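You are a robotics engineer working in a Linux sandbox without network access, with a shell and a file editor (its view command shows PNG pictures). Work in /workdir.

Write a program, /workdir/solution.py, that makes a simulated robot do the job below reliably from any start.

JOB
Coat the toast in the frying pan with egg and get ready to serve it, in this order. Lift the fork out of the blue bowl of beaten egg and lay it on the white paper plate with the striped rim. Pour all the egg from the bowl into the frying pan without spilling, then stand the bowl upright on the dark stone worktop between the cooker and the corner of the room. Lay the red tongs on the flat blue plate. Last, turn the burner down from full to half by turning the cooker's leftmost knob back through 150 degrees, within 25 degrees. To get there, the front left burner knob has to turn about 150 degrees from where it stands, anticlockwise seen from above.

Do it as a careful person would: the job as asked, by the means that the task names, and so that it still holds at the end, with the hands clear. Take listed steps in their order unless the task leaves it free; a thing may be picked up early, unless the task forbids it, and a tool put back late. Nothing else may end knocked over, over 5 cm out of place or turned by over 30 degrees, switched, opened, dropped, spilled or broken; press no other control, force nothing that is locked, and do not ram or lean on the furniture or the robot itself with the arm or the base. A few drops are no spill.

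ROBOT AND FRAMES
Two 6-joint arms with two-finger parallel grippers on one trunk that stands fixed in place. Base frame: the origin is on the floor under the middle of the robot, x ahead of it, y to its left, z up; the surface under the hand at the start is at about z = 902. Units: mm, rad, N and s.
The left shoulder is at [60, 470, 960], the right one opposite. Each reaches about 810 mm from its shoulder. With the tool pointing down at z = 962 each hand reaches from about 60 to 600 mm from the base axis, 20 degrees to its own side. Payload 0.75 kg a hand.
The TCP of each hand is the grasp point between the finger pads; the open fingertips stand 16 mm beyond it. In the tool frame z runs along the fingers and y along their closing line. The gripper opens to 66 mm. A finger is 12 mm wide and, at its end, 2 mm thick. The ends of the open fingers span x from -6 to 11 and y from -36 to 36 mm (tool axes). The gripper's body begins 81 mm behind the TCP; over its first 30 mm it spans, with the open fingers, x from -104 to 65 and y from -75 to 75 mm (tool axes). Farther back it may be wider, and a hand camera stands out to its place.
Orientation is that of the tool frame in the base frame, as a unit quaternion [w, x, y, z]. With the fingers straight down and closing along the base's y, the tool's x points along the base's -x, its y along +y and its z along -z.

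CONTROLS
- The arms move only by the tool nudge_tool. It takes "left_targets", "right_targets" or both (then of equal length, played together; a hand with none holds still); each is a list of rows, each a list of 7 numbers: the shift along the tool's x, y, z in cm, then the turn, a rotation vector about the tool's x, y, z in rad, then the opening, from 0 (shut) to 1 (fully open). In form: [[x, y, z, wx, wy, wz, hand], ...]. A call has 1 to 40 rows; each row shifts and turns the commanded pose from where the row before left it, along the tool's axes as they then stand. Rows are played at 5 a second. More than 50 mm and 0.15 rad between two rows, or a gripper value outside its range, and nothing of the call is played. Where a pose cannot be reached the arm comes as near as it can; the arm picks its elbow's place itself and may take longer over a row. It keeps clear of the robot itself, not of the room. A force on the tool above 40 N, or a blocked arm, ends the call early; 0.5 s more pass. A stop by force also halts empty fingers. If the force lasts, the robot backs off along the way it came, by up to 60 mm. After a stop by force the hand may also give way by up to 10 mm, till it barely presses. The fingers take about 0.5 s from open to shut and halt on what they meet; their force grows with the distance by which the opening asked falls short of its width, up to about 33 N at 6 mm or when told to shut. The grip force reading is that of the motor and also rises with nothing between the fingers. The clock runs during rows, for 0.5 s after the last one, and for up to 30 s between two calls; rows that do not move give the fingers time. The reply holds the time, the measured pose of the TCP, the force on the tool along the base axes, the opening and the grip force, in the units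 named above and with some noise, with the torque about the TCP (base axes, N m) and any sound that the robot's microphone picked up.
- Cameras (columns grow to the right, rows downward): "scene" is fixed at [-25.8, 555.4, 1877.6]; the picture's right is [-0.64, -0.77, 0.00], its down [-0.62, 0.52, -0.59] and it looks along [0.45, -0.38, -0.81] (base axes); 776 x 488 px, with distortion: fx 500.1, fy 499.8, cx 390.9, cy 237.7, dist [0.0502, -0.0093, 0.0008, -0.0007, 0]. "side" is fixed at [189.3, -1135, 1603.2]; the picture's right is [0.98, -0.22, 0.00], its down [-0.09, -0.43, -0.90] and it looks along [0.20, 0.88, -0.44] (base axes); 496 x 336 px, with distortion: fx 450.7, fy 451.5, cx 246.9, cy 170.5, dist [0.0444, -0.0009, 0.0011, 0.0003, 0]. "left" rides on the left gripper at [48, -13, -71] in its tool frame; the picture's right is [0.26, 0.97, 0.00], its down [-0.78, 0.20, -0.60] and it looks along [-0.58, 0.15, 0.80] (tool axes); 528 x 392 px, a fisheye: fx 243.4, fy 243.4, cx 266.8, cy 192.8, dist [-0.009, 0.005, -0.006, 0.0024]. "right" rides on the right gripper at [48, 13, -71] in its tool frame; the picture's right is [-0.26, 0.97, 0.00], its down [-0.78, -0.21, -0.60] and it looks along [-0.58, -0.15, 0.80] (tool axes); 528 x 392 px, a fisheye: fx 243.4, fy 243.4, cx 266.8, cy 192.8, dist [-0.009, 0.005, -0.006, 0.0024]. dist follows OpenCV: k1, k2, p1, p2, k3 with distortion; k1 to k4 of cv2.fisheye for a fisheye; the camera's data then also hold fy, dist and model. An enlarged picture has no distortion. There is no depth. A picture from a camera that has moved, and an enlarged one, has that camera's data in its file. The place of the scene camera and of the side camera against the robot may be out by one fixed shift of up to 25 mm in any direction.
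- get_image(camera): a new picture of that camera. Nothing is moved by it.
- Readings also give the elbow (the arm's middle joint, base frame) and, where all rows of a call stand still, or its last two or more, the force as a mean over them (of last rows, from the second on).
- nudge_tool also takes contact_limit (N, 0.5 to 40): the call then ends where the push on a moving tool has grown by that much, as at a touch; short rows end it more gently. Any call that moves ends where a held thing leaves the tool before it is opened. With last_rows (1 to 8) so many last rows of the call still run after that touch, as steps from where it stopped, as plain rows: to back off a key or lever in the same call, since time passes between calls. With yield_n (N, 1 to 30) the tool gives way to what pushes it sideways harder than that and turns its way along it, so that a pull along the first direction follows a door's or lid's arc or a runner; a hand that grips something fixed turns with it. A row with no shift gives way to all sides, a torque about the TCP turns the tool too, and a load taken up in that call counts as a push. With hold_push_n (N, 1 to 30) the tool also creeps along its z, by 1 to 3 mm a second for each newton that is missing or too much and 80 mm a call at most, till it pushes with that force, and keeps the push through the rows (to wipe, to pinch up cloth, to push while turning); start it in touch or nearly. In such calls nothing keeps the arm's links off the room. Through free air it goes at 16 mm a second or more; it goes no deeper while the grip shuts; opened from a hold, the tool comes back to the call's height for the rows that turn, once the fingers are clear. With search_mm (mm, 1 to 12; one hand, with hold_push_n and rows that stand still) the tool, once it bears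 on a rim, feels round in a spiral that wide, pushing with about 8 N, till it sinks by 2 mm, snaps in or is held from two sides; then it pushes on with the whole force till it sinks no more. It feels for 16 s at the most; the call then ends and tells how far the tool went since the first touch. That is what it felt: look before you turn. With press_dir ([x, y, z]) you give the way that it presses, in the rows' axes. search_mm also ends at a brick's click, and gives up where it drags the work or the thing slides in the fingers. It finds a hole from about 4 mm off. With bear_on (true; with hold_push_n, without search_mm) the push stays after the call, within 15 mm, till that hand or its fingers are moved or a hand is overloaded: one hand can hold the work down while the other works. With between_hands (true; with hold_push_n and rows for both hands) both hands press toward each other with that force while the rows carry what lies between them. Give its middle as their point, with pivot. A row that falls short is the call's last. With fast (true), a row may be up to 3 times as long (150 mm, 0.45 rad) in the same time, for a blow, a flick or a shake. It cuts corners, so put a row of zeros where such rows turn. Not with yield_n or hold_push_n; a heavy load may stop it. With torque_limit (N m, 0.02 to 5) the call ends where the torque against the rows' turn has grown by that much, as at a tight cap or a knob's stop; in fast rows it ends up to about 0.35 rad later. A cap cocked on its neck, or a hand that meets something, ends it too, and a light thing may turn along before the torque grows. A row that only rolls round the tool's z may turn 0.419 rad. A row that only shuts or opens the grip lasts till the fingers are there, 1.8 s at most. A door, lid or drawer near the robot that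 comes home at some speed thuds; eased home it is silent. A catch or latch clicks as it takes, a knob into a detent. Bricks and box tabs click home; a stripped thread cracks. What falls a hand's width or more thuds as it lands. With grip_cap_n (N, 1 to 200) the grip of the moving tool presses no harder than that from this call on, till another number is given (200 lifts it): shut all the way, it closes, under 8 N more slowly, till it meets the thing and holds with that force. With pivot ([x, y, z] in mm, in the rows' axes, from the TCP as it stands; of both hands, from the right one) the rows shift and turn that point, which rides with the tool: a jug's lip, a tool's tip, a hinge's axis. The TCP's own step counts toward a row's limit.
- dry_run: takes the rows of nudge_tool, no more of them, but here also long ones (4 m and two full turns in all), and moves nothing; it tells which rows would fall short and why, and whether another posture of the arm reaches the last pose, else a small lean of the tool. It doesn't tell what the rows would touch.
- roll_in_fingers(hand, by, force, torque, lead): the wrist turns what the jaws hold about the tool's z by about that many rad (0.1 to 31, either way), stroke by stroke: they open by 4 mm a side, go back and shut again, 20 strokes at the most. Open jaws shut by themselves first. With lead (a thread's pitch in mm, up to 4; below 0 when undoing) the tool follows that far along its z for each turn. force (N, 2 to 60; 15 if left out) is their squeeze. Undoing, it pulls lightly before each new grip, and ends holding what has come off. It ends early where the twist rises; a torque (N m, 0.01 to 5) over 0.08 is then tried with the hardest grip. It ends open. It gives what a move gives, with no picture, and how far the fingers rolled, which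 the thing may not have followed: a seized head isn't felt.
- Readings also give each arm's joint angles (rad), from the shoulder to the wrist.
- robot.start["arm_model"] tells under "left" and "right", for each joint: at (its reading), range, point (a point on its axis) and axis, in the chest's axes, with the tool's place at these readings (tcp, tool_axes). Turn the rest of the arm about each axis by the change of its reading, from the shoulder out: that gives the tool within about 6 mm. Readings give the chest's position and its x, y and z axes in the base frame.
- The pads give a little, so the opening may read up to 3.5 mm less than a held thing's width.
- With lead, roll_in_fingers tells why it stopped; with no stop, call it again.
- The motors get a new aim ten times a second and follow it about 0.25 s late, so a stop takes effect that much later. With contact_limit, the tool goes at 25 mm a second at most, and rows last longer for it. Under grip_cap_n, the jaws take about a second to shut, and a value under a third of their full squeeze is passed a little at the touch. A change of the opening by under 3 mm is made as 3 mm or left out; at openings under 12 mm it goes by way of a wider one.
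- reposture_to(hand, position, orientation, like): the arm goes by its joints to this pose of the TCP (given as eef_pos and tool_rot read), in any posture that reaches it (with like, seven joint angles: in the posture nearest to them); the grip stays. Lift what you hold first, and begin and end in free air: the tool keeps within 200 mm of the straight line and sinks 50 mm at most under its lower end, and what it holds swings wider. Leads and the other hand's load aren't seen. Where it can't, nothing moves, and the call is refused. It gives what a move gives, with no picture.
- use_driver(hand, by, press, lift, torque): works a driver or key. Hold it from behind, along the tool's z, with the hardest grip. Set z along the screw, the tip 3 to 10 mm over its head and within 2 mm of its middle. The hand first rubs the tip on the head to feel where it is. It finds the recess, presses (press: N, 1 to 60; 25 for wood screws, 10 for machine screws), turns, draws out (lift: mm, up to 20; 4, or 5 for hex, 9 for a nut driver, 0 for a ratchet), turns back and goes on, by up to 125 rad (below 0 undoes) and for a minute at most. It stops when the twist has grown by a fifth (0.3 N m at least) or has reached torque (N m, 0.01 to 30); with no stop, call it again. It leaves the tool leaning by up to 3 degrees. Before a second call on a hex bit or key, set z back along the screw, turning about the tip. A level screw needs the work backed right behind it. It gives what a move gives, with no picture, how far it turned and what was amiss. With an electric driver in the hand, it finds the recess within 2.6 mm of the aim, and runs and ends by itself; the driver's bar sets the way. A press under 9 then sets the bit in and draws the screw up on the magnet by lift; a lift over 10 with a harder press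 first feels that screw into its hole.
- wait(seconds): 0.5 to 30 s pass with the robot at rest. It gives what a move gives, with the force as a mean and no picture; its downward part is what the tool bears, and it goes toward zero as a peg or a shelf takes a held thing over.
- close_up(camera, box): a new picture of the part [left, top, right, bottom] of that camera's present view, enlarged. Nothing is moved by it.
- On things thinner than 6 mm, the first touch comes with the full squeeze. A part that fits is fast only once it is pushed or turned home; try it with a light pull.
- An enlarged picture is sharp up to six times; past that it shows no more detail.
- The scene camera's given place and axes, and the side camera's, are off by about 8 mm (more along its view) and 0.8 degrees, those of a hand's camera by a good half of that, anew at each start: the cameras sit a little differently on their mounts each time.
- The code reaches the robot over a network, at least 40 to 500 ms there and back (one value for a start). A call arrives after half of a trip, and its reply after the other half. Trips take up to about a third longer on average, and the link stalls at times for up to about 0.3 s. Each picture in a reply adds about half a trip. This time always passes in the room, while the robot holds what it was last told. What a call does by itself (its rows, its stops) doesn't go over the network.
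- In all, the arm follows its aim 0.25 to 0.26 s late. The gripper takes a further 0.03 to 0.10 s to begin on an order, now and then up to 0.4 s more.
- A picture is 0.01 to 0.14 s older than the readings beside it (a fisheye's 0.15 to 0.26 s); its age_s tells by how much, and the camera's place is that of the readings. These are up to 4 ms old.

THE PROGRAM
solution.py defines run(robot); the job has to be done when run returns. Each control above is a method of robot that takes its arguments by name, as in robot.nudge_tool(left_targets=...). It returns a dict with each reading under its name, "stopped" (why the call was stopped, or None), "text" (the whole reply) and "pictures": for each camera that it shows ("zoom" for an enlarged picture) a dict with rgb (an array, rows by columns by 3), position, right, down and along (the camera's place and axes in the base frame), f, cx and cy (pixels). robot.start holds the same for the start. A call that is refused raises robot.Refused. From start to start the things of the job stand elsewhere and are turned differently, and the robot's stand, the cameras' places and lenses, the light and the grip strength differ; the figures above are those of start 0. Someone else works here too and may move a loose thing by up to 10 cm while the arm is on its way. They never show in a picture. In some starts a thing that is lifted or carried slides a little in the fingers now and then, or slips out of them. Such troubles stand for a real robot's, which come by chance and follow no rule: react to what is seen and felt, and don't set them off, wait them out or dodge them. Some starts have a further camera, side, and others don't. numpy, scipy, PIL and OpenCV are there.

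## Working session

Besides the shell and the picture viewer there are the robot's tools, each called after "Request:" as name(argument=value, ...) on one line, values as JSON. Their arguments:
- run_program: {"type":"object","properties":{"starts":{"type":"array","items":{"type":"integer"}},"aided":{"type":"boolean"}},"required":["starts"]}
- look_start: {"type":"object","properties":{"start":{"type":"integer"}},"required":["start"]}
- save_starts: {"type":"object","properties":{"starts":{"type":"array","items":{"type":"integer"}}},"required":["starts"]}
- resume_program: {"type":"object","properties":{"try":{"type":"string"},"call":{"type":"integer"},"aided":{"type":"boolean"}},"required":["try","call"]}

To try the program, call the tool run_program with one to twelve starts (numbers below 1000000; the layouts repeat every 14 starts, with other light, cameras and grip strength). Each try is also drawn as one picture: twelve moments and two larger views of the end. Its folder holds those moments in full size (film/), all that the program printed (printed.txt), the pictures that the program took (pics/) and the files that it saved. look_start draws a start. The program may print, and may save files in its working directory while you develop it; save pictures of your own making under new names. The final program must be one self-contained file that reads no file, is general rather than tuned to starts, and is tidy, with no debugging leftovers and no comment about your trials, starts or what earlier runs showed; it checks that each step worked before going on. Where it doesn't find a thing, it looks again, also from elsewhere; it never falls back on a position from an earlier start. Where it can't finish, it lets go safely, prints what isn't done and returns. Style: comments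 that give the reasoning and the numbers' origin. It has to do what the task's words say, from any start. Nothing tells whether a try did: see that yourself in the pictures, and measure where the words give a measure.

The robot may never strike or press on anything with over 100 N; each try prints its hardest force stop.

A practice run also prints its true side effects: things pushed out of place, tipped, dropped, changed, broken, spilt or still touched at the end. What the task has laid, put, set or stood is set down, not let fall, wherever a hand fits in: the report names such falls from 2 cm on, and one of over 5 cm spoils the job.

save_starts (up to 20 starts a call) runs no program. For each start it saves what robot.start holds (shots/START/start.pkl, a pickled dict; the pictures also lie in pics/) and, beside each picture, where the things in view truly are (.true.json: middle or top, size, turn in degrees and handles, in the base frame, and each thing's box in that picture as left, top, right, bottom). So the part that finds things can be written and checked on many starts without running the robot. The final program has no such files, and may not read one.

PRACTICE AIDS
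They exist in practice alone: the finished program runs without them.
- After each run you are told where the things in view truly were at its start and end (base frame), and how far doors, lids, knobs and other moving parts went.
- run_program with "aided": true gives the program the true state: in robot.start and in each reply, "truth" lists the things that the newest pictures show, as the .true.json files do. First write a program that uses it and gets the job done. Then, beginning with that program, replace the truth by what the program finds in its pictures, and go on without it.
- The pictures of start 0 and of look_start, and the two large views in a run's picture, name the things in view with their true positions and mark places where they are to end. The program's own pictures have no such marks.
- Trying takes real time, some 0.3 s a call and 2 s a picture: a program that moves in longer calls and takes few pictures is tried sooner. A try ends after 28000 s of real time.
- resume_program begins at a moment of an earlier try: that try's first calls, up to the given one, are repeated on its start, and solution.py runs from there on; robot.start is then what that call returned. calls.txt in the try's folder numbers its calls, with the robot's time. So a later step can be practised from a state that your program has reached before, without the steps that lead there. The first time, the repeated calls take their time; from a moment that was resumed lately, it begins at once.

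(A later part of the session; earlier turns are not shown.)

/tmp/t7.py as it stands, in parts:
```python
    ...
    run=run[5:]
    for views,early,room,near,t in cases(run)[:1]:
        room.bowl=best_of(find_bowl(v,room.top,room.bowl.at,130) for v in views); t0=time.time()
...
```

Request:
run_program(starts=[16,20,24,30,31,32,33,34], aided=true)

```text
start 16: the program ran to its end; ended at 136 s after 82 calls; force stops 0; side effects: none; picture: runs/019_start16/film.png
truly, at the start (base frame, mm): salad fork middle [514.0, 267.0, 930.0], turned -6.0 degrees; paper plate middle [459.0, 484.0, 923.0], turned -175.0 degrees; plastic bowl middle [515.0, 266.0, 943.0], turned -16.0 degrees; frying pan middle [466.0, 25.0, 955.0], turned 155.0 degrees; corner worktop top [650.0, 410.0, 914.0], turned -90.0 degrees; tongs middle [415.0, -285.0, 929.0], turned -90.0 degrees; side plate middle [581.0, -330.0, 924.0], turned -9.0 degrees; front left burner knob middle [300.0, 52.0, 901.0], turned to 300.0 degrees (shut 0.0, open 300.0); rear right burner knob middle [300.0, -443.0, 901.0], turned to 0.0 degrees (shut 0.0, open 300.0); front right burner knob middle [300.0, -532.0, 901.0], turned to 0.0 degrees (shut 0.0, open 300.0); oven dial middle [289.0, -335.0, 899.0], turned to 0.0 degrees (shut 0.0, open 280.0); rear left burner knob middle [300.0, -37.0, 901.0], turned to 0.0 degrees (shut 0.0, open 300.0); buttered toast middle [539.0, -8.0, 926.0]
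truly, at the end (base frame, mm): salad fork middle [493.0, 465.0, 928.0], turned -27.0 degrees; paper plate middle [453.0, 484.0, 923.0], turned -168.0 degrees; plastic bowl middle [515.0, 266.0, 943.0], turned -16.0 degrees; frying pan middle [466.0, 25.0, 955.0], turned 155.0 degrees; corner worktop top [650.0, 410.0, 914.0], turned -90.0 degrees; tongs middle [415.0, -285.0, 929.0], turned -90.0 degrees; side plate middle [581.0, -330.0, 924.0], turned -9.0 degrees; front left burner knob middle [300.0, 52.0, 901.0], turned to 300.0 degrees (shut 0.0, open 300.0); butter pat middle [470.0, 484.0, 921.0]; rear right burner knob middle [300.0, -443.0, 901.0], turned to 0.0 degrees (shut 0.0, open 300.0); front right burner knob middle [300.0, -532.0, 901.0], turned to 0.0 degrees (shut 0.0, open 300.0); oven dial middle [289.0, -335.0, 899.0], turned to 0.0 degrees (shut 0.0, open 280.0); steel carafe middle [326.0, 734.0, 980.0], turned -32.0 degrees; right browning dial middle [581.0, 748.0, 957.0], turned to 100.0 degrees (shut 0.0, open 250.0); coffee maker lid middle [314.0, 744.0, 1143.0], turned to -0.0 degrees (shut 0.0, open 95.0); coffee maker middle [306.0, 785.0, 1026.0], turned 10.0 degrees
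truly, parts that move: front left burner knob turns from 0 (shut) to 300 (open) degrees: 300 at the start, 300 to 300 on the way, 300 at the end; rear right burner knob turns from 0 (shut) to 300 (open) degrees: 0 at the start, 0 to 0 on the way, 0 at the end; front right burner knob turns from 0 (shut) to 300 (open) degrees: 0 at the start, 0 to 0 on the way, 0 at the end; oven dial turns from 0 (shut) to 280 (open) degrees: 0 at the start, 0 to 0 on the way, 0 at the end; rear left burner knob turns from 0 (shut) to 300 (open) degrees: 0 at the start, 0 to 0 on the way, 0 at the end; coffee maker lid turns from 0 (shut) to 95 (open) degrees: -0 at the start, -0 to -0 on the way, -0 at the end; right browning dial turns from 0 (shut) to 250 (open) degrees: 100 at the start, 100 to 100 on the way, 100 at the end; coffee maker switch slides from 0 (shut) to 16 (open) mm: 0 at the start, 0 to 0 on the way, 0 at the end

start 20: the program ran to its end; ended at 107 s after 68 calls; force stops 0; side effects: fork was dropped, not set down; salad fork was let fall 8 cm into its place; picture: runs/019_start20/film.png
truly, at the start (base frame, mm): salad fork middle [514.0, 267.0, 930.0], turned -6.0 degrees; paper plate middle [549.0, 593.0, 923.0], turned 30.0 degrees; plastic bowl middle [515.0, 266.0, 943.0], turned -16.0 degrees; frying pan middle [466.0, 25.0, 955.0], turned 155.0 degrees; corner worktop top [650.0, 410.0, 914.0], turned -90.0 degrees; tongs middle [415.0, -285.0, 929.0], turned -90.0 degrees; side plate middle [570.0, -270.0, 924.0], turned -90.0 degrees; front left burner knob middle [300.0, 52.0, 901.0], turned to 300.0 degrees (shut 0.0, open 300.0); rear right burner knob middle [300.0, -443.0, 901.0], turned to 0.0 degrees (shut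 0.0, open 300.0); front right burner knob middle [300.0, -532.0, 901.0], turned to 0.0 degrees (shut 0.0, open 300.0); oven dial middle [289.0, -335.0, 899.0], turned to 0.0 degrees (shut 0.0, open 280.0); rear left burner knob middle [300.0, -37.0, 901.0], turned to 0.0 degrees (shut 0.0, open 300.0)
truly, at the end (base frame, mm): salad fork middle [515.0, 265.0, 930.0], turned -11.0 degrees; paper plate middle [549.0, 593.0, 923.0], turned 30.0 degrees; plastic bowl middle [515.0, 266.0, 943.0], turned -16.0 degrees; frying pan middle [466.0, 25.0, 955.0], turned 155.0 degrees; corner worktop top [650.0, 410.0, 914.0], turned -90.0 degrees; tongs middle [415.0, -285.0, 929.0], turned -90.0 degrees; side plate middle [570.0, -270.0, 924.0], turned -90.0 degrees; front left burner knob middle [300.0, 52.0, 901.0], turned to 300.0 degrees (shut 0.0, open 300.0); oven dial middle [289.0, -335.0, 899.0], turned to 0.0 degrees (shut 0.0, open 280.0); rear right burner knob middle [300.0, -443.0, 901.0], turned to 0.0 degrees (shut 0.0, open 300.0); front right burner knob middle [300.0, -532.0, 901.0], turned to 0.0 degrees (shut 0.0, open 300.0); coffee maker switch middle [316.0, 688.0, 1126.0], slid to 0.0 (shut 0.0, open 16.0); coffee maker lid middle [314.0, 744.0, 1143.0], turned to -0.0 degrees (shut 0.0, open 95.0); butter pat middle [535.0, 564.0, 921.0]; steel carafe middle [326.0, 734.0, 980.0], turned -32.0 degrees; rear left burner knob middle [300.0, -37.0, 901.0], turned to 0.0 degrees (shut 0.0, open 300.0)
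truly, parts that move: front left burner knob turns from 0 (shut) to 300 (open) degrees: 300 at the start, 300 to 300 on the way, 300 at the end; rear right burner knob turns from 0 (shut) to 300 (open) degrees: 0 at the start, 0 to 0 on the way, 0 at the end; front right burner knob turns from 0 (shut) to 300 (open) degrees: 0 at the start, 0 to 0 on the way, 0 at the end; oven dial turns from 0 (shut) to 280 (open) degrees: 0 at the start, 0 to 0 on the way, 0 at the end; rear left burner knob turns from 0 (shut) to 300 (open) degrees: 0 at the start, 0 to 0 on the way, 0 at the end; coffee maker lid turns from 0 (shut) to 95 (open) degrees: -0 at the start, -0 to -0 on the way, -0 at the end; coffee maker switch slides from 0 (shut) to 16 (open) mm: 0 at the start, 0 to 0 on the way, 0 at the end; right browning dial turns from 0 (shut) to 250 (open) degrees: 100 at the start, 100 to 100 on the way, 100 at the end
Stopped while laying the fork on the paper plate: the fork or the plate is out of reach.
Not done: laying the fork on the paper plate; pouring the egg into the pan; standing the bowl on the worktop; laying the tongs on the blue plate; turning the burner down

start 24: the program ran to its end; ended at 102 s after 66 calls; force stops 0; side effects: fork was dropped, not set down; salad fork was let fall 5 cm into its place; picture: runs/019_start24/film.png
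truly, at the start (base frame, mm): salad fork middle [514.0, 267.0, 930.0], turned -6.0 degrees; paper plate middle [480.0, 516.0, 923.0], turned 158.0 degrees; plastic bowl middle [515.0, 266.0, 943.0], turned -16.0 degrees; frying pan middle [466.0, 25.0, 955.0], turned 155.0 degrees; corner worktop top [650.0, 410.0, 914.0], turned -90.0 degrees; tongs middle [415.0, -285.0, 929.0], turned -90.0 degrees; side plate middle [554.0, -302.0, 924.0], turned 93.0 degrees; front left burner knob middle [300.0, 52.0, 901.0], turned to 300.0 degrees (shut 0.0, open 300.0); rear right burner knob middle [300.0, -443.0, 901.0], turned to 0.0 degrees (shut 0.0, open 300.0); front right burner knob middle [300.0, -532.0, 901.0], turned to 0.0 degrees (shut 0.0, open 300.0); oven dial middle [289.0, -335.0, 899.0], turned to 0.0 degrees (shut 0.0, open 280.0); rear left burner knob middle [300.0, -37.0, 901.0], turned to 0.0 degrees (shut 0.0, open 300.0); buttered toast middle [539.0, -8.0, 926.0]
truly, at the end (base frame, mm): salad fork middle [494.0, 325.0, 961.0], turned -36.0 degrees; paper plate middle [480.0, 516.0, 923.0], turned 158.0 degrees; plastic bowl middle [515.0, 266.0, 943.0], turned -16.0 degrees; frying pan middle [466.0, 25.0, 955.0], turned 155.0 degrees; corner worktop top [650.0, 410.0, 914.0], turned -90.0 degrees; tongs middle [415.0, -285.0, 929.0], turned -90.0 degrees; side plate middle [554.0, -302.0, 924.0], turned 93.0 degrees; front left burner knob middle [300.0, 52.0, 901.0], turned to 300.0 degrees (shut 0.0, open 300.0); oven dial middle [289.0, -335.0, 899.0], turned to 0.0 degrees (shut 0.0, open 280.0); rear right burner knob middle [300.0, -443.0, 901.0], turned to 0.0 degrees (shut 0.0, open 300.0); front right burner knob middle [300.0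, -532.0, 901.0], turned to 0.0 degrees (shut 0.0, open 300.0); coffee maker switch middle [316.0, 688.0, 1126.0], slid to 0.0 (shut 0.0, open 16.0); butter pat middle [512.0, 523.0, 921.0]; coffee maker lid middle [314.0, 744.0, 1143.0], turned to -0.0 degrees (shut 0.0, open 95.0); steel carafe middle [326.0, 734.0, 980.0], turned -32.0 degrees; rear left burner knob middle [300.0, -37.0, 901.0], turned to 0.0 degrees (shut 0.0, open 300.0)
truly, parts that move: front left burner knob turns from 0 (shut) to 300 (open) degrees: 300 at the start, 300 to 300 on the way, 300 at the end; rear right burner knob turns from 0 (shut) to 300 (open) degrees: 0 at the start, 0 to 0 on the way, 0 at the end; front right burner knob turns from 0 (shut) to 300 (open) degrees: 0 at the start, 0 to 0 on the way, 0 at the end; oven dial turns from 0 (shut) to 280 (open) degrees: 0 at the start, 0 to 0 on the way, 0 at the end; rear left burner knob turns from 0 (shut) to 300 (open) degrees: 0 at the start, 0 to 0 on the way, 0 at the end; pan cabinet drawer slides from 0 (shut) to 392 (open) mm: 0 at the start, 0 to 0 on the way, 0 at the end; coffee maker switch slides from 0 (shut) to 16 (open) mm: 0 at the start, 0 to 0 on the way, 0 at the end; coffee maker lid turns from 0 (shut) to 95 (open) degrees: -0 at the start, -0 to -0 on the way, -0 at the end
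Stopped while laying the fork on the paper plate: the fork or the plate is out of reach.
Not done: laying the fork on the paper plate; pouring the egg into the pan; standing the bowl on the worktop; laying the tongs on the blue plate; turning the burner down

start 30: the program ran to its end; ended at 334 s after 215 calls; force stops 3, the hardest at 46 N; side effects: butter pat was pushed out of place; fork was dropped, not set down; salad fork was let fall 7 cm into its place; picture: runs/019_start30/film.png
truly, at the start (base frame, mm): salad fork middle [514.0, 267.0, 930.0], turned -6.0 degrees; paper plate middle [459.0, 484.0, 923.0], turned -175.0 degrees; plastic bowl middle [515.0, 266.0, 943.0], turned -16.0 degrees; frying pan middle [466.0, 25.0, 955.0], turned 155.0 degrees; corner worktop top [650.0, 410.0, 914.0], turned -90.0 degrees; tongs middle [415.0, -285.0, 929.0], turned -90.0 degrees; side plate middle [581.0, -330.0, 924.0], turned -9.0 degrees; front left burner knob middle [300.0, 52.0, 901.0], turned to 300.0 degrees (shut 0.0, open 300.0); rear right burner knob middle [300.0, -443.0, 901.0], turned to 0.0 degrees (shut 0.0, open 300.0); front right burner knob middle [300.0, -532.0, 901.0], turned to 0.0 degrees (shut 0.0, open 300.0); oven dial middle [289.0, -335.0, 899.0], turned to 0.0 degrees (shut 0.0, open 280.0); rear left burner knob middle [300.0, -37.0, 901.0], turned to 0.0 degrees (shut 0.0, open 300.0); buttered toast middle [539.0, -8.0, 926.0]
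truly, at the end (base frame, mm): salad fork middle [487.0, 410.0, 926.0], turned 27.0 degrees; paper plate middle [462.0, 498.0, 923.0], turned -171.0 degrees; plastic bowl middle [515.0, 266.0, 943.0], turned -16.0 degrees; frying pan middle [466.0, 25.0, 955.0], turned 155.0 degrees; corner worktop top [650.0, 410.0, 914.0], turned -90.0 degrees; tongs middle [415.0, -285.0, 929.0], turned -90.0 degrees; side plate middle [581.0, -330.0, 924.0], turned -9.0 degrees; front left burner knob middle [300.0, 52.0, 901.0], turned to 300.0 degrees (shut 0.0, open 300.0); butter pat middle [394.0, 378.0, 917.0]; oven dial middle [289.0, -335.0, 899.0], turned to 0.0 degrees (shut 0.0, open 280.0); rear right burner knob middle [300.0, -443.0, 901.0], turned to 0.0 degrees (shut 0.0, open 300.0); front right burner knob middle [300.0, -532.0, 901.0], turned to 0.0 degrees (shut 0.0, open 300.0); coffee maker lid middle [314.0, 744.0, 1143.0], turned to -0.0 degrees (shut 0.0, open 95.0); steel carafe middle [326.0, 734.0, 980.0], turned -32.0 degrees; rear left burner knob middle [300.0, -37.0, 901.0], turned to 0.0 degrees (shut 0.0, open 300.0); coffee maker middle [306.0, 785.0, 1026.0], turned 10.0 degrees
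truly, parts that move: front left burner knob turns from 0 (shut) to 300 (open) degrees: 300 at the start, 300 to 300 on the way, 300 at the end; rear right burner knob turns from 0 (shut) to 300 (open) degrees: 0 at the start, 0 to 0 on the way, 0 at the end; front right burner knob turns from 0 (shut) to 300 (open) degrees: 0 at the start, 0 to 0 on the way, 0 at the end; oven dial turns from 0 (shut) to 280 (open) degrees: 0 at the start, 0 to 0 on the way, 0 at the end; rear left burner knob turns from 0 (shut) to 300 (open) degrees: 0 at the start, 0 to 0 on the way, 0 at the end; coffee maker lid turns from 0 (shut) to 95 (open) degrees: -0 at the start, -0 to -0 on the way, -0 at the end; right browning dial turns from 0 (shut) to 250 (open) degrees: 100 at the start, 100 to 100 on the way, 100 at the end; coffee maker switch slides from 0 (shut) to 16 (open) mm: 0 at the start, 0 to 0 on the way, 0 at the end
Stopped while laying the fork on the paper plate: the left arm is held up: stopped in row 5 (left hand): the force on the tool passed its limit at 45 N (the readings are from after the stop); the commanded pose is now the measured one.
Not done: laying the fork on the paper plate; pouring the egg into the pan; standing the bowl on the worktop; laying the tongs on the blue plate; turning the burner down

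start 31: the program ran to its end; ended at 131 s after 81 calls; force stops 0; side effects: none; picture: runs/019_start31/film.png
truly, at the start (base frame, mm): salad fork middle [564.0, 267.0, 930.0], turned -6.0 degrees; paper plate middle [536.0, 539.0, 923.0], turned 93.0 degrees; plastic bowl middle [565.0, 266.0, 943.0], turned -16.0 degrees; frying pan middle [516.0, 25.0, 955.0], turned 155.0 degrees; corner worktop top [700.0, 410.0, 914.0], turned -90.0 degrees; tongs middle [465.0, -285.0, 929.0], turned -90.0 degrees; side plate middle [608.0, -330.0, 924.0], turned -93.0 degrees; front left burner knob middle [350.0, 52.0, 901.0], turned to 300.0 degrees (shut 0.0, open 300.0); rear right burner knob middle [350.0, -443.0, 901.0], turned to 0.0 degrees (shut 0.0, open 300.0); front right burner knob middle [350.0, -532.0, 901.0], turned to 0.0 degrees (shut 0.0, open 300.0); oven dial middle [339.0, -335.0, 899.0], turned to 0.0 degrees (shut 0.0, open 280.0); rear left burner knob middle [350.0, -37.0, 901.0], turned to 0.0 degrees (shut 0.0, open 300.0)
truly, at the end (base frame, mm): salad fork middle [526.0, 533.0, 936.0], turned 28.0 degrees; paper plate middle [536.0, 539.0, 923.0], turned 93.0 degrees; plastic bowl middle [565.0, 266.0, 943.0], turned -16.0 degrees; frying pan middle [516.0, 25.0, 955.0], turned 155.0 degrees; corner worktop top [700.0, 410.0, 914.0], turned -90.0 degrees; tongs middle [465.0, -285.0, 929.0], turned -90.0 degrees; side plate middle [608.0, -330.0, 924.0], turned -93.0 degrees; front left burner knob middle [350.0, 52.0, 901.0], turned to 300.0 degrees (shut 0.0, open 300.0); butter pat middle [556.0, 513.0, 921.0]; coffee maker switch middle [366.0, 688.0, 1126.0], slid to 0.0 (shut 0.0, open 16.0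); right browning dial middle [631.0, 748.0, 957.0], turned to 100.0 degrees (shut 0.0, open 250.0); steel carafe middle [376.0, 734.0, 980.0], turned -32.0 degrees; rear right burner knob middle [350.0, -443.0, 901.0], turned to 0.0 degrees (shut 0.0, open 300.0); front right burner knob middle [350.0, -532.0, 901.0], turned to 0.0 degrees (shut 0.0, open 300.0); coffee maker lid middle [364.0, 744.0, 1143.0], turned to -0.0 degrees (shut 0.0, open 95.0); coffee maker middle [356.0, 785.0, 1026.0], turned 10.0 degrees
truly, parts that move: front left burner knob turns from 0 (shut) to 300 (open) degrees: 300 at the start, 300 to 300 on the way, 300 at the end; rear right burner knob turns from 0 (shut) to 300 (open) degrees: 0 at the start, 0 to 0 on the way, 0 at the end; front right burner knob turns from 0 (shut) to 300 (open) degrees: 0 at the start, 0 to 0 on the way, 0 at the end; oven dial turns from 0 (shut) to 280 (open) degrees: 0 at the start, 0 to 0 on the way, 0 at the end; rear left burner knob turns from 0 (shut) to 300 (open) degrees: 0 at the start, 0 to 0 on the way, 0 at the end; coffee maker lid turns from 0 (shut) to 95 (open) degrees: -0 at the start, -0 to -0 on the way, -0 at the end; right browning dial turns from 0 (shut) to 250 (open) degrees: 100 at the start, 100 to 100 on the way, 100 at the end; coffee maker switch slides from 0 (shut) to 16 (open) mm: 0 at the start, 0 to 0 on the way, 0 at the end

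start 32: the program ran to its end; ended at 312 s after 173 calls; force stops 0; side effects: none; picture: runs/019_start32/film.png
truly, at the start (base frame, mm): salad fork middle [564.0, 267.0, 930.0], turned -6.0 degrees; paper plate middle [584.0, 514.0, 923.0], turned 0.0 degrees; plastic bowl middle [565.0, 266.0, 943.0], turned -16.0 degrees; frying pan middle [516.0, 25.0, 955.0], turned 155.0 degrees; corner worktop top [700.0, 410.0, 914.0], turned -90.0 degrees; tongs middle [465.0, -285.0, 929.0], turned -90.0 degrees; side plate middle [618.0, -324.0, 924.0], turned -95.0 degrees; front left burner knob middle [350.0, 52.0, 901.0], turned to 300.0 degrees (shut 0.0, open 300.0); coffee maker switch middle [366.0, 688.0, 1126.0], slid to 0.0 (shut 0.0, open 16.0); rear right burner knob middle [350.0, -443.0, 901.0], turned to 0.0 degrees (shut 0.0, open 300.0); front right burner knob middle [350.0, -532.0, 901.0], turned to 0.0 degrees (shut 0.0, open 300.0); coffee maker lid middle [364.0, 744.0, 1143.0], turned to -0.0 degrees (shut 0.0, open 95.0); oven dial middle [339.0, -335.0, 899.0], turned to 0.0 degrees (shut 0.0, open 280.0); steel carafe middle [376.0, 734.0, 980.0], turned -32.0 degrees; butter pat middle [557.0, 496.0, 921.0]; coffee maker middle [356.0, 785.0, 1026.0], turned 10.0 degrees
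truly, at the end (base frame, mm): salad fork middle [598.0, 536.0, 928.0], turned -31.0 degrees; paper plate middle [607.0, 528.0, 923.0], turned -1.0 degrees; plastic bowl middle [565.0, 266.0, 943.0], turned -16.0 degrees; frying pan middle [516.0, 25.0, 955.0], turned 155.0 degrees; corner worktop top [700.0, 410.0, 914.0], turned -90.0 degrees; tongs middle [465.0, -285.0, 929.0], turned -90.0 degrees; side plate middle [618.0, -324.0, 924.0], turned -95.0 degrees; front left burner knob middle [350.0, 52.0, 901.0], turned to 300.0 degrees (shut 0.0, open 300.0); butter pat middle [570.0, 504.0, 922.0]; right toaster lever middle [701.0, 774.0, 1010.0], slid to -0.0 (shut 0.0, open 52.0); rear right burner knob middle [350.0, -443.0, 901.0], turned to 0.0 degrees (shut 0.0, open 300.0); front right burner knob middle [350.0, -532.0, 901.0], turned to 0.0 degrees (shut 0.0, open 300.0); empty slotted block middle [840.0, 650.0, 1011.0], turned -82.0 degrees; steel carafe middle [376.0, 734.0, 980.0], turned -32.0 degrees; oven dial middle [339.0, -335.0, 899.0], turned to 0.0 degrees (shut 0.0, open 280.0); left browning dial middle [615.0, 832.0, 957.0], turned to 100.0 degrees (shut 0.0, open 250.0)
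truly, parts that move: front left burner knob turns from 0 (shut) to 300 (open) degrees: 300 at the start, 300 to 300 on the way, 300 at the end; coffee maker switch slides from 0 (shut) to 16 (open) mm: 0 at the start, 0 to 0 on the way, 0 at the end; rear right burner knob turns from 0 (shut) to 300 (open) degrees: 0 at the start, 0 to 0 on the way, 0 at the end; front right burner knob turns from 0 (shut) to 300 (open) degrees: 0 at the start, 0 to 0 on the way, 0 at the end; coffee maker lid turns from 0 (shut) to 95 (open) degrees: -0 at the start, -0 to -0 on the way, -0 at the end; oven dial turns from 0 (shut) to 280 (open) degrees: 0 at the start, 0 to 0 on the way, 0 at the end; rear left burner knob turns from 0 (shut) to 300 (open) degrees: 0 at the start, 0 to 0 on the way, 0 at the end; pan cabinet drawer slides from 0 (shut) to 392 (open) mm: 0 at the start, 0 to 0 on the way, 0 at the end

start 33: the program ran to its end; ended at 122 s after 80 calls; force stops 0; side effects: none; picture: runs/019_start33/film.png
truly, at the start (base frame, mm): salad fork middle [564.0, 267.0, 930.0], turned -6.0 degrees; paper plate middle [533.0, 519.0, 923.0], turned 72.0 degrees; plastic bowl middle [565.0, 266.0, 943.0], turned -16.0 degrees; frying pan middle [516.0, 25.0, 955.0], turned 155.0 degrees; corner worktop top [700.0, 410.0, 914.0], turned -90.0 degrees; tongs middle [465.0, -285.0, 929.0], turned -90.0 degrees; side plate middle [620.0, -270.0, 924.0], turned -90.0 degrees; front left burner knob middle [350.0, 52.0, 901.0], turned to 300.0 degrees (shut 0.0, open 300.0); rear right burner knob middle [350.0, -443.0, 901.0], turned to 0.0 degrees (shut 0.0, open 300.0); front right burner knob middle [350.0, -532.0, 901.0], turned to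 0.0 degrees (shut 0.0, open 300.0); oven dial middle [339.0, -335.0, 899.0], turned to 0.0 degrees (shut 0.0, open 280.0); rear left burner knob middle [350.0, -37.0, 901.0], turned to 0.0 degrees (shut 0.0, open 300.0)
truly, at the end (base frame, mm): salad fork middle [512.0, 520.0, 940.0], turned 16.0 degrees; paper plate middle [515.0, 518.0, 923.0], turned 90.0 degrees; plastic bowl middle [565.0, 266.0, 943.0], turned -16.0 degrees; frying pan middle [516.0, 25.0, 955.0], turned 155.0 degrees; corner worktop top [700.0, 410.0, 914.0], turned -90.0 degrees; tongs middle [465.0, -285.0, 929.0], turned -90.0 degrees; side plate middle [620.0, -270.0, 924.0], turned -90.0 degrees; front left burner knob middle [350.0, 52.0, 901.0], turned to 300.0 degrees (shut 0.0, open 300.0); butter pat middle [534.0, 492.0, 921.0]; coffee maker switch middle [366.0, 688.0, 1126.0], slid to 0.0 (shut 0.0, open 16.0); steel carafe middle [376.0, 734.0, 980.0], turned -32.0 degrees; rear right burner knob middle [350.0, -443.0, 901.0], turned to 0.0 degrees (shut 0.0, open 300.0); front right burner knob middle [350.0, -532.0, 901.0], turned to 0.0 degrees (shut 0.0, open 300.0); coffee maker lid middle [364.0, 744.0, 1143.0], turned to -0.0 degrees (shut 0.0, open 95.0); right browning dial middle [631.0, 748.0, 957.0], turned to 100.0 degrees (shut 0.0, open 250.0); coffee maker middle [356.0, 785.0, 1026.0], turned 10.0 degrees
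truly, parts that move: front left burner knob turns from 0 (shut) to 300 (open) degrees: 300 at the start, 300 to 300 on the way, 300 at the end; rear right burner knob turns from 0 (shut) to 300 (open) degrees: 0 at the start, 0 to 0 on the way, 0 at the end; front right burner knob turns from 0 (shut) to 300 (open) degrees: 0 at the start, 0 to 0 on the way, 0 at the end; oven dial turns from 0 (shut) to 280 (open) degrees: 0 at the start, 0 to 0 on the way, 0 at the end; rear left burner knob turns from 0 (shut) to 300 (open) degrees: 0 at the start, 0 to 0 on the way, 0 at the end; coffee maker lid turns from 0 (shut) to 95 (open) degrees: -0 at the start, -0 to -0 on the way, -0 at the end; right browning dial turns from 0 (shut) to 250 (open) degrees: 100 at the start, 100 to 100 on the way, 100 at the end; coffee maker switch slides from 0 (shut) to 16 (open) mm: 0 at the start, 0 to 0 on the way, 0 at the end

start 34: the program ran to its end; ended at 197 s after 118 calls; force stops 0; side effects: fork was dropped, not set down; salad fork was let fall 8 cm into its place; picture: runs/019_start34/film.png
truly, at the start (base frame, mm): salad fork middle [514.0, 267.0, 930.0], turned -6.0 degrees; paper plate middle [549.0, 593.0, 923.0], turned 30.0 degrees; plastic bowl middle [515.0, 266.0, 943.0], turned -16.0 degrees; frying pan middle [466.0, 25.0, 955.0], turned 155.0 degrees; corner worktop top [650.0, 410.0, 914.0], turned -90.0 degrees; tongs middle [415.0, -285.0, 929.0], turned -90.0 degrees; side plate middle [570.0, -270.0, 924.0], turned -90.0 degrees; front left burner knob middle [300.0, 52.0, 901.0], turned to 300.0 degrees (shut 0.0, open 300.0); rear right burner knob middle [300.0, -443.0, 901.0], turned to 0.0 degrees (shut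 0.0, open 300.0); front right burner knob middle [300.0, -532.0, 901.0], turned to 0.0 degrees (shut 0.0, open 300.0); oven dial middle [289.0, -335.0, 899.0], turned to 0.0 degrees (shut 0.0, open 280.0); rear left burner knob middle [300.0, -37.0, 901.0], turned to 0.0 degrees (shut 0.0, open 300.0); buttered toast middle [539.0, -8.0, 926.0]
truly, at the end (base frame, mm): salad fork middle [507.0, 252.0, 928.0], turned -29.0 degrees; paper plate middle [549.0, 593.0, 923.0], turned 30.0 degrees; plastic bowl middle [515.0, 266.0, 943.0], turned -16.0 degrees; frying pan middle [466.0, 25.0, 955.0], turned 155.0 degrees; corner worktop top [650.0, 410.0, 914.0], turned -90.0 degrees; tongs middle [415.0, -285.0, 929.0], turned -90.0 degrees; side plate middle [570.0, -270.0, 924.0], turned -90.0 degrees; front left burner knob middle [300.0, 52.0, 901.0], turned to 300.0 degrees (shut 0.0, open 300.0); oven dial middle [289.0, -335.0, 899.0], turned to 0.0 degrees (shut 0.0, open 280.0); rear right burner knob middle [300.0, -443.0, 901.0], turned to 0.0 degrees (shut 0.0, open 300.0); front right burner knob middle [300.0, -532.0, 901.0], turned to 0.0 degrees (shut 0.0, open 300.0); coffee maker switch middle [316.0, 688.0, 1126.0], slid to 0.0 (shut 0.0, open 16.0); coffee maker lid middle [314.0, 744.0, 1143.0], turned to -0.0 degrees (shut 0.0, open 95.0); butter pat middle [535.0, 564.0, 921.0]; steel carafe middle [326.0, 734.0, 980.0], turned -32.0 degrees; rear left burner knob middle [300.0, -37.0, 901.0], turned to 0.0 degrees (shut 0.0, open 300.0)
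truly, parts that move: front left burner knob turns from 0 (shut) to 300 (open) degrees: 300 at the start, 300 to 300 on the way, 300 at the end; rear right burner knob turns from 0 (shut) to 300 (open) degrees: 0 at the start, 0 to 0 on the way, 0 at the end; front right burner knob turns from 0 (shut) to 300 (open) degrees: 0 at the start, 0 to 0 on the way, 0 at the end; oven dial turns from 0 (shut) to 280 (open) degrees: 0 at the start, 0 to 0 on the way, 0 at the end; rear left burner knob turns from 0 (shut) to 300 (open) degrees: 0 at the start, 0 to 0 on the way, 0 at the end; coffee maker switch slides from 0 (shut) to 16 (open) mm: 0 at the start, 0 to 0 on the way, 0 at the end; coffee maker lid turns from 0 (shut) to 95 (open) degrees: -0 at the start, -0 to -0 on the way, -0 at the end; right browning dial turns from 0 (shut) to 250 (open) degrees: 100 at the start, 100 to 100 on the way, 100 at the end
Stopped while laying the fork on the paper plate: the fork is not to be seen.
Not done: laying the fork on the paper plate; pouring the egg into the pan; standing the bowl on the worktop; laying the tongs on the blue plate; turning the burner down
```

```bash
cd /workdir && for s in 20 24 30 32 34; do echo == $s; sed -n '/DROP/,$p' runs/019_start$s/trace.txt | grep -E "DROP|fallen|TAKE|> fork|slipped|lay |force" | sed -E "s/\(\(\[[^]]*\]\), [0-9.-]*\)//; s/'foot.*//; s/'size[^]]*\]//; s/'name[^,]*,//; s/\[\([0-9.-]+, \(\[.*//; s/stopped in row.*/STOP/" | cut -c1-200 | head -16; done; sed -i 's/; POW,RIM,TAPER=.*//; s/cases(run)\[:1\]/cases(run)[:2]/' /tmp/t7.py; python3 /tmp/t7.py 019
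```

```text
== 20
  > DROP 0.1 [ 517.5  295.8 1030.1]
  > slipped [517.1 296.4 938.8]
  > fallen fork [517.1 296.4 938.8] (([699.1, 321.4, 926.2]), yaw=1.585, pitch=0.112, score=0.286)  [{ 'centre': [515.0, 265.0, 930.0], , 'yaw': -11.0, 'tilt': 0, 
== 24
  > DROP 0.256 [ 497.3  328.  1024.2]
  > slipped [497.2 328.7 935.7]
  > fallen fork [497.2 328.7 935.7] (([482.2, 334.6, 964.5]), yaw=2.567, pitch=-0.500, score=0.567)  [{ 'centre': [494.0, 325.0, 961.0], , 'yaw': -36.0, 'tilt': 28, 
== 30
  > DROP 0.531 [ 478.   388.6 1024.6]
  > slipped [478.6 390.1 937.5]
  > fallen fork [478.6 390.1 937.5] (([490.3, 440.6, 926.9]), yaw=-2.571, pitch=-0.089, score=0.469)  [{ 'centre': [485.0, 420.0, 926.0], , 'yaw': 23.0, 'tilt': 0, 
  > TAKE FAILED
  > fallen fork [490.3 440.6 930.5] (([493. , 442.3, 924.8]), yaw=-2.551, pitch=-0.100, score=0.427)  [{ 'centre': [486.0, 419.0, 926.0], , 'yaw': 23.0, 'tilt': 0, 
  > TAKE FAILED
  > fallen fork [493.  442.3 930.5] (([493.3, 442.8, 925. ]), yaw=-2.562, pitch=-0.109, score=0.461)  [{ 'centre': [485.0, 419.0, 926.0], , 'yaw': 22.0, 'tilt': 0, 
  > TAKE FAILED
  > fallen fork [493.3 442.8 930.5] (([491.1, 442.9, 922.9]), yaw=-2.595, pitch=-0.083, score=0.461)  [{ 'centre': [485.0, 420.0, 926.0], , 'yaw': 22.0, 'tilt': 0, 
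  > TAKE FAILED
  > fallen fork [491.1 442.9 930.5] (([415.2, 559.7, 930. ]), yaw=0.630, pitch=0.194, score=0.490)  [{ 'centre': [486.0, 420.0, 926.0], , 'yaw': 21.0, 'tilt': 0, 
  > lay 12.805 -45.0
   t=307.8 wall=789 l n=9  p=[ 452.  552. 1060.] off=[-1.2 44.3 57.2] rot=[ 2.9 -2.1  1.5] m=112 F=[-13.  -4.  -7.] w=3.8 g=31.0 STOP
   t=310.2 wall=793 l n=6  p=[ 453.  542. 1059.] off=[ 0.7 35.2 56.9] rot=[ 3.7 -3.4  2.2] m=116 F=[-16.  -3.  -8.] w=3.8 g=31.0 STOP
   t=312.7 wall=800 l n=6  p=[ 450.  536. 1055.] off=[-2.8 28.6 52.4] rot=[ 3.3 -3.   1.8] m=121 F=[-16.  -3.  -8.] w=4.0 g=31.2 STOP
== 32
  > DROP 0.694 [ 567.9  447.4 1007.1]
  > slipped [567.5 447.8 936.4]
  > fallen fork [567.5 447.8 936.4] (([539.3, 409. , 916.5]), yaw=-0.377, pitch=0.001, score=0.749)  [{ 'centre': [545.0, 405.0, 922.0], , 'yaw': -23.0, 'tilt': 169, 
  > lay 0.897 -29.999
  > fork None 
  > fork None 
  > fork None 
  > fallen fork [540.7 409.  924.4] (([541.2, 406.8, 916.4]), yaw=-0.415, pitch=-2.676e-05, score=0.685)  [{ 'centre': [546.0, 403.0, 922.0], , 'yaw': -25.0, 'tilt': 169, 
  > lay 0.780 -29.999
  > fork (([597.8, 535.8, 931.4]), score=0.662, yaw=5.742) 
== 34
  > DROP 0.141 [ 519.   307.2 1026.5]
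  > slipped [518.8 307.9 940. ]
  > fallen fork [518.8 307.9 940. ] None  [{ 'centre': [507.0, 252.0, 928.0], , 'yaw': -29.0, 'tilt': 87, 
  > fork None 
  > fork None 
  > fork None 
019_start16 score 0.55 off [-5.7 -4.2  4.9] dyaw 176 pitch 12 tilt 1 z 928.0 r 165 5.1s
019_start20 score 0.28 off [177.6  84.8  -7.4] dyaw 107 pitch 2 tilt 0 z 930.0 r 4 4.6s
019_start24 score 0.58 off [-15.    0.8   3.9] dyaw -177 pitch -28 tilt 28 z 961.0 r 62 4.8s
019_start30 score 0.47 off [13.2 16.8  2. ] dyaw -170 pitch -7 tilt 0 z 926.0 r 159 4.7s
019_start30 score 0.43 off [15.7 18.8 -1.2] dyaw -169 pitch -5 tilt 0 z 926.0 r 158 4.6s
019_start31 score 0.62 off [-8.4  0.1 -1.5] dyaw 2 pitch -2 tilt 0 z 926.0 r 166 4.5s
019_start32 score 0.75 off [-7.   1.  -4.9] dyaw 2 pitch 1 tilt 169 z 922.0 r 141 4.9s
019_start32 score 0.69 off [-5.4  1.5 -6.5] dyaw 1 pitch 0 tilt 169 z 922.0 r 139 4.8s
019_start33 score 0.57 off [-16.2  -1.4  -2.2] dyaw -2 pitch 1 tilt 0 z 926.0 r 159 4.9s
019_start34 score 0.08 off [15.9 14.9 15. ] dyaw -22 pitch 6 tilt 87 z 928.0 r 17 4.6s
```

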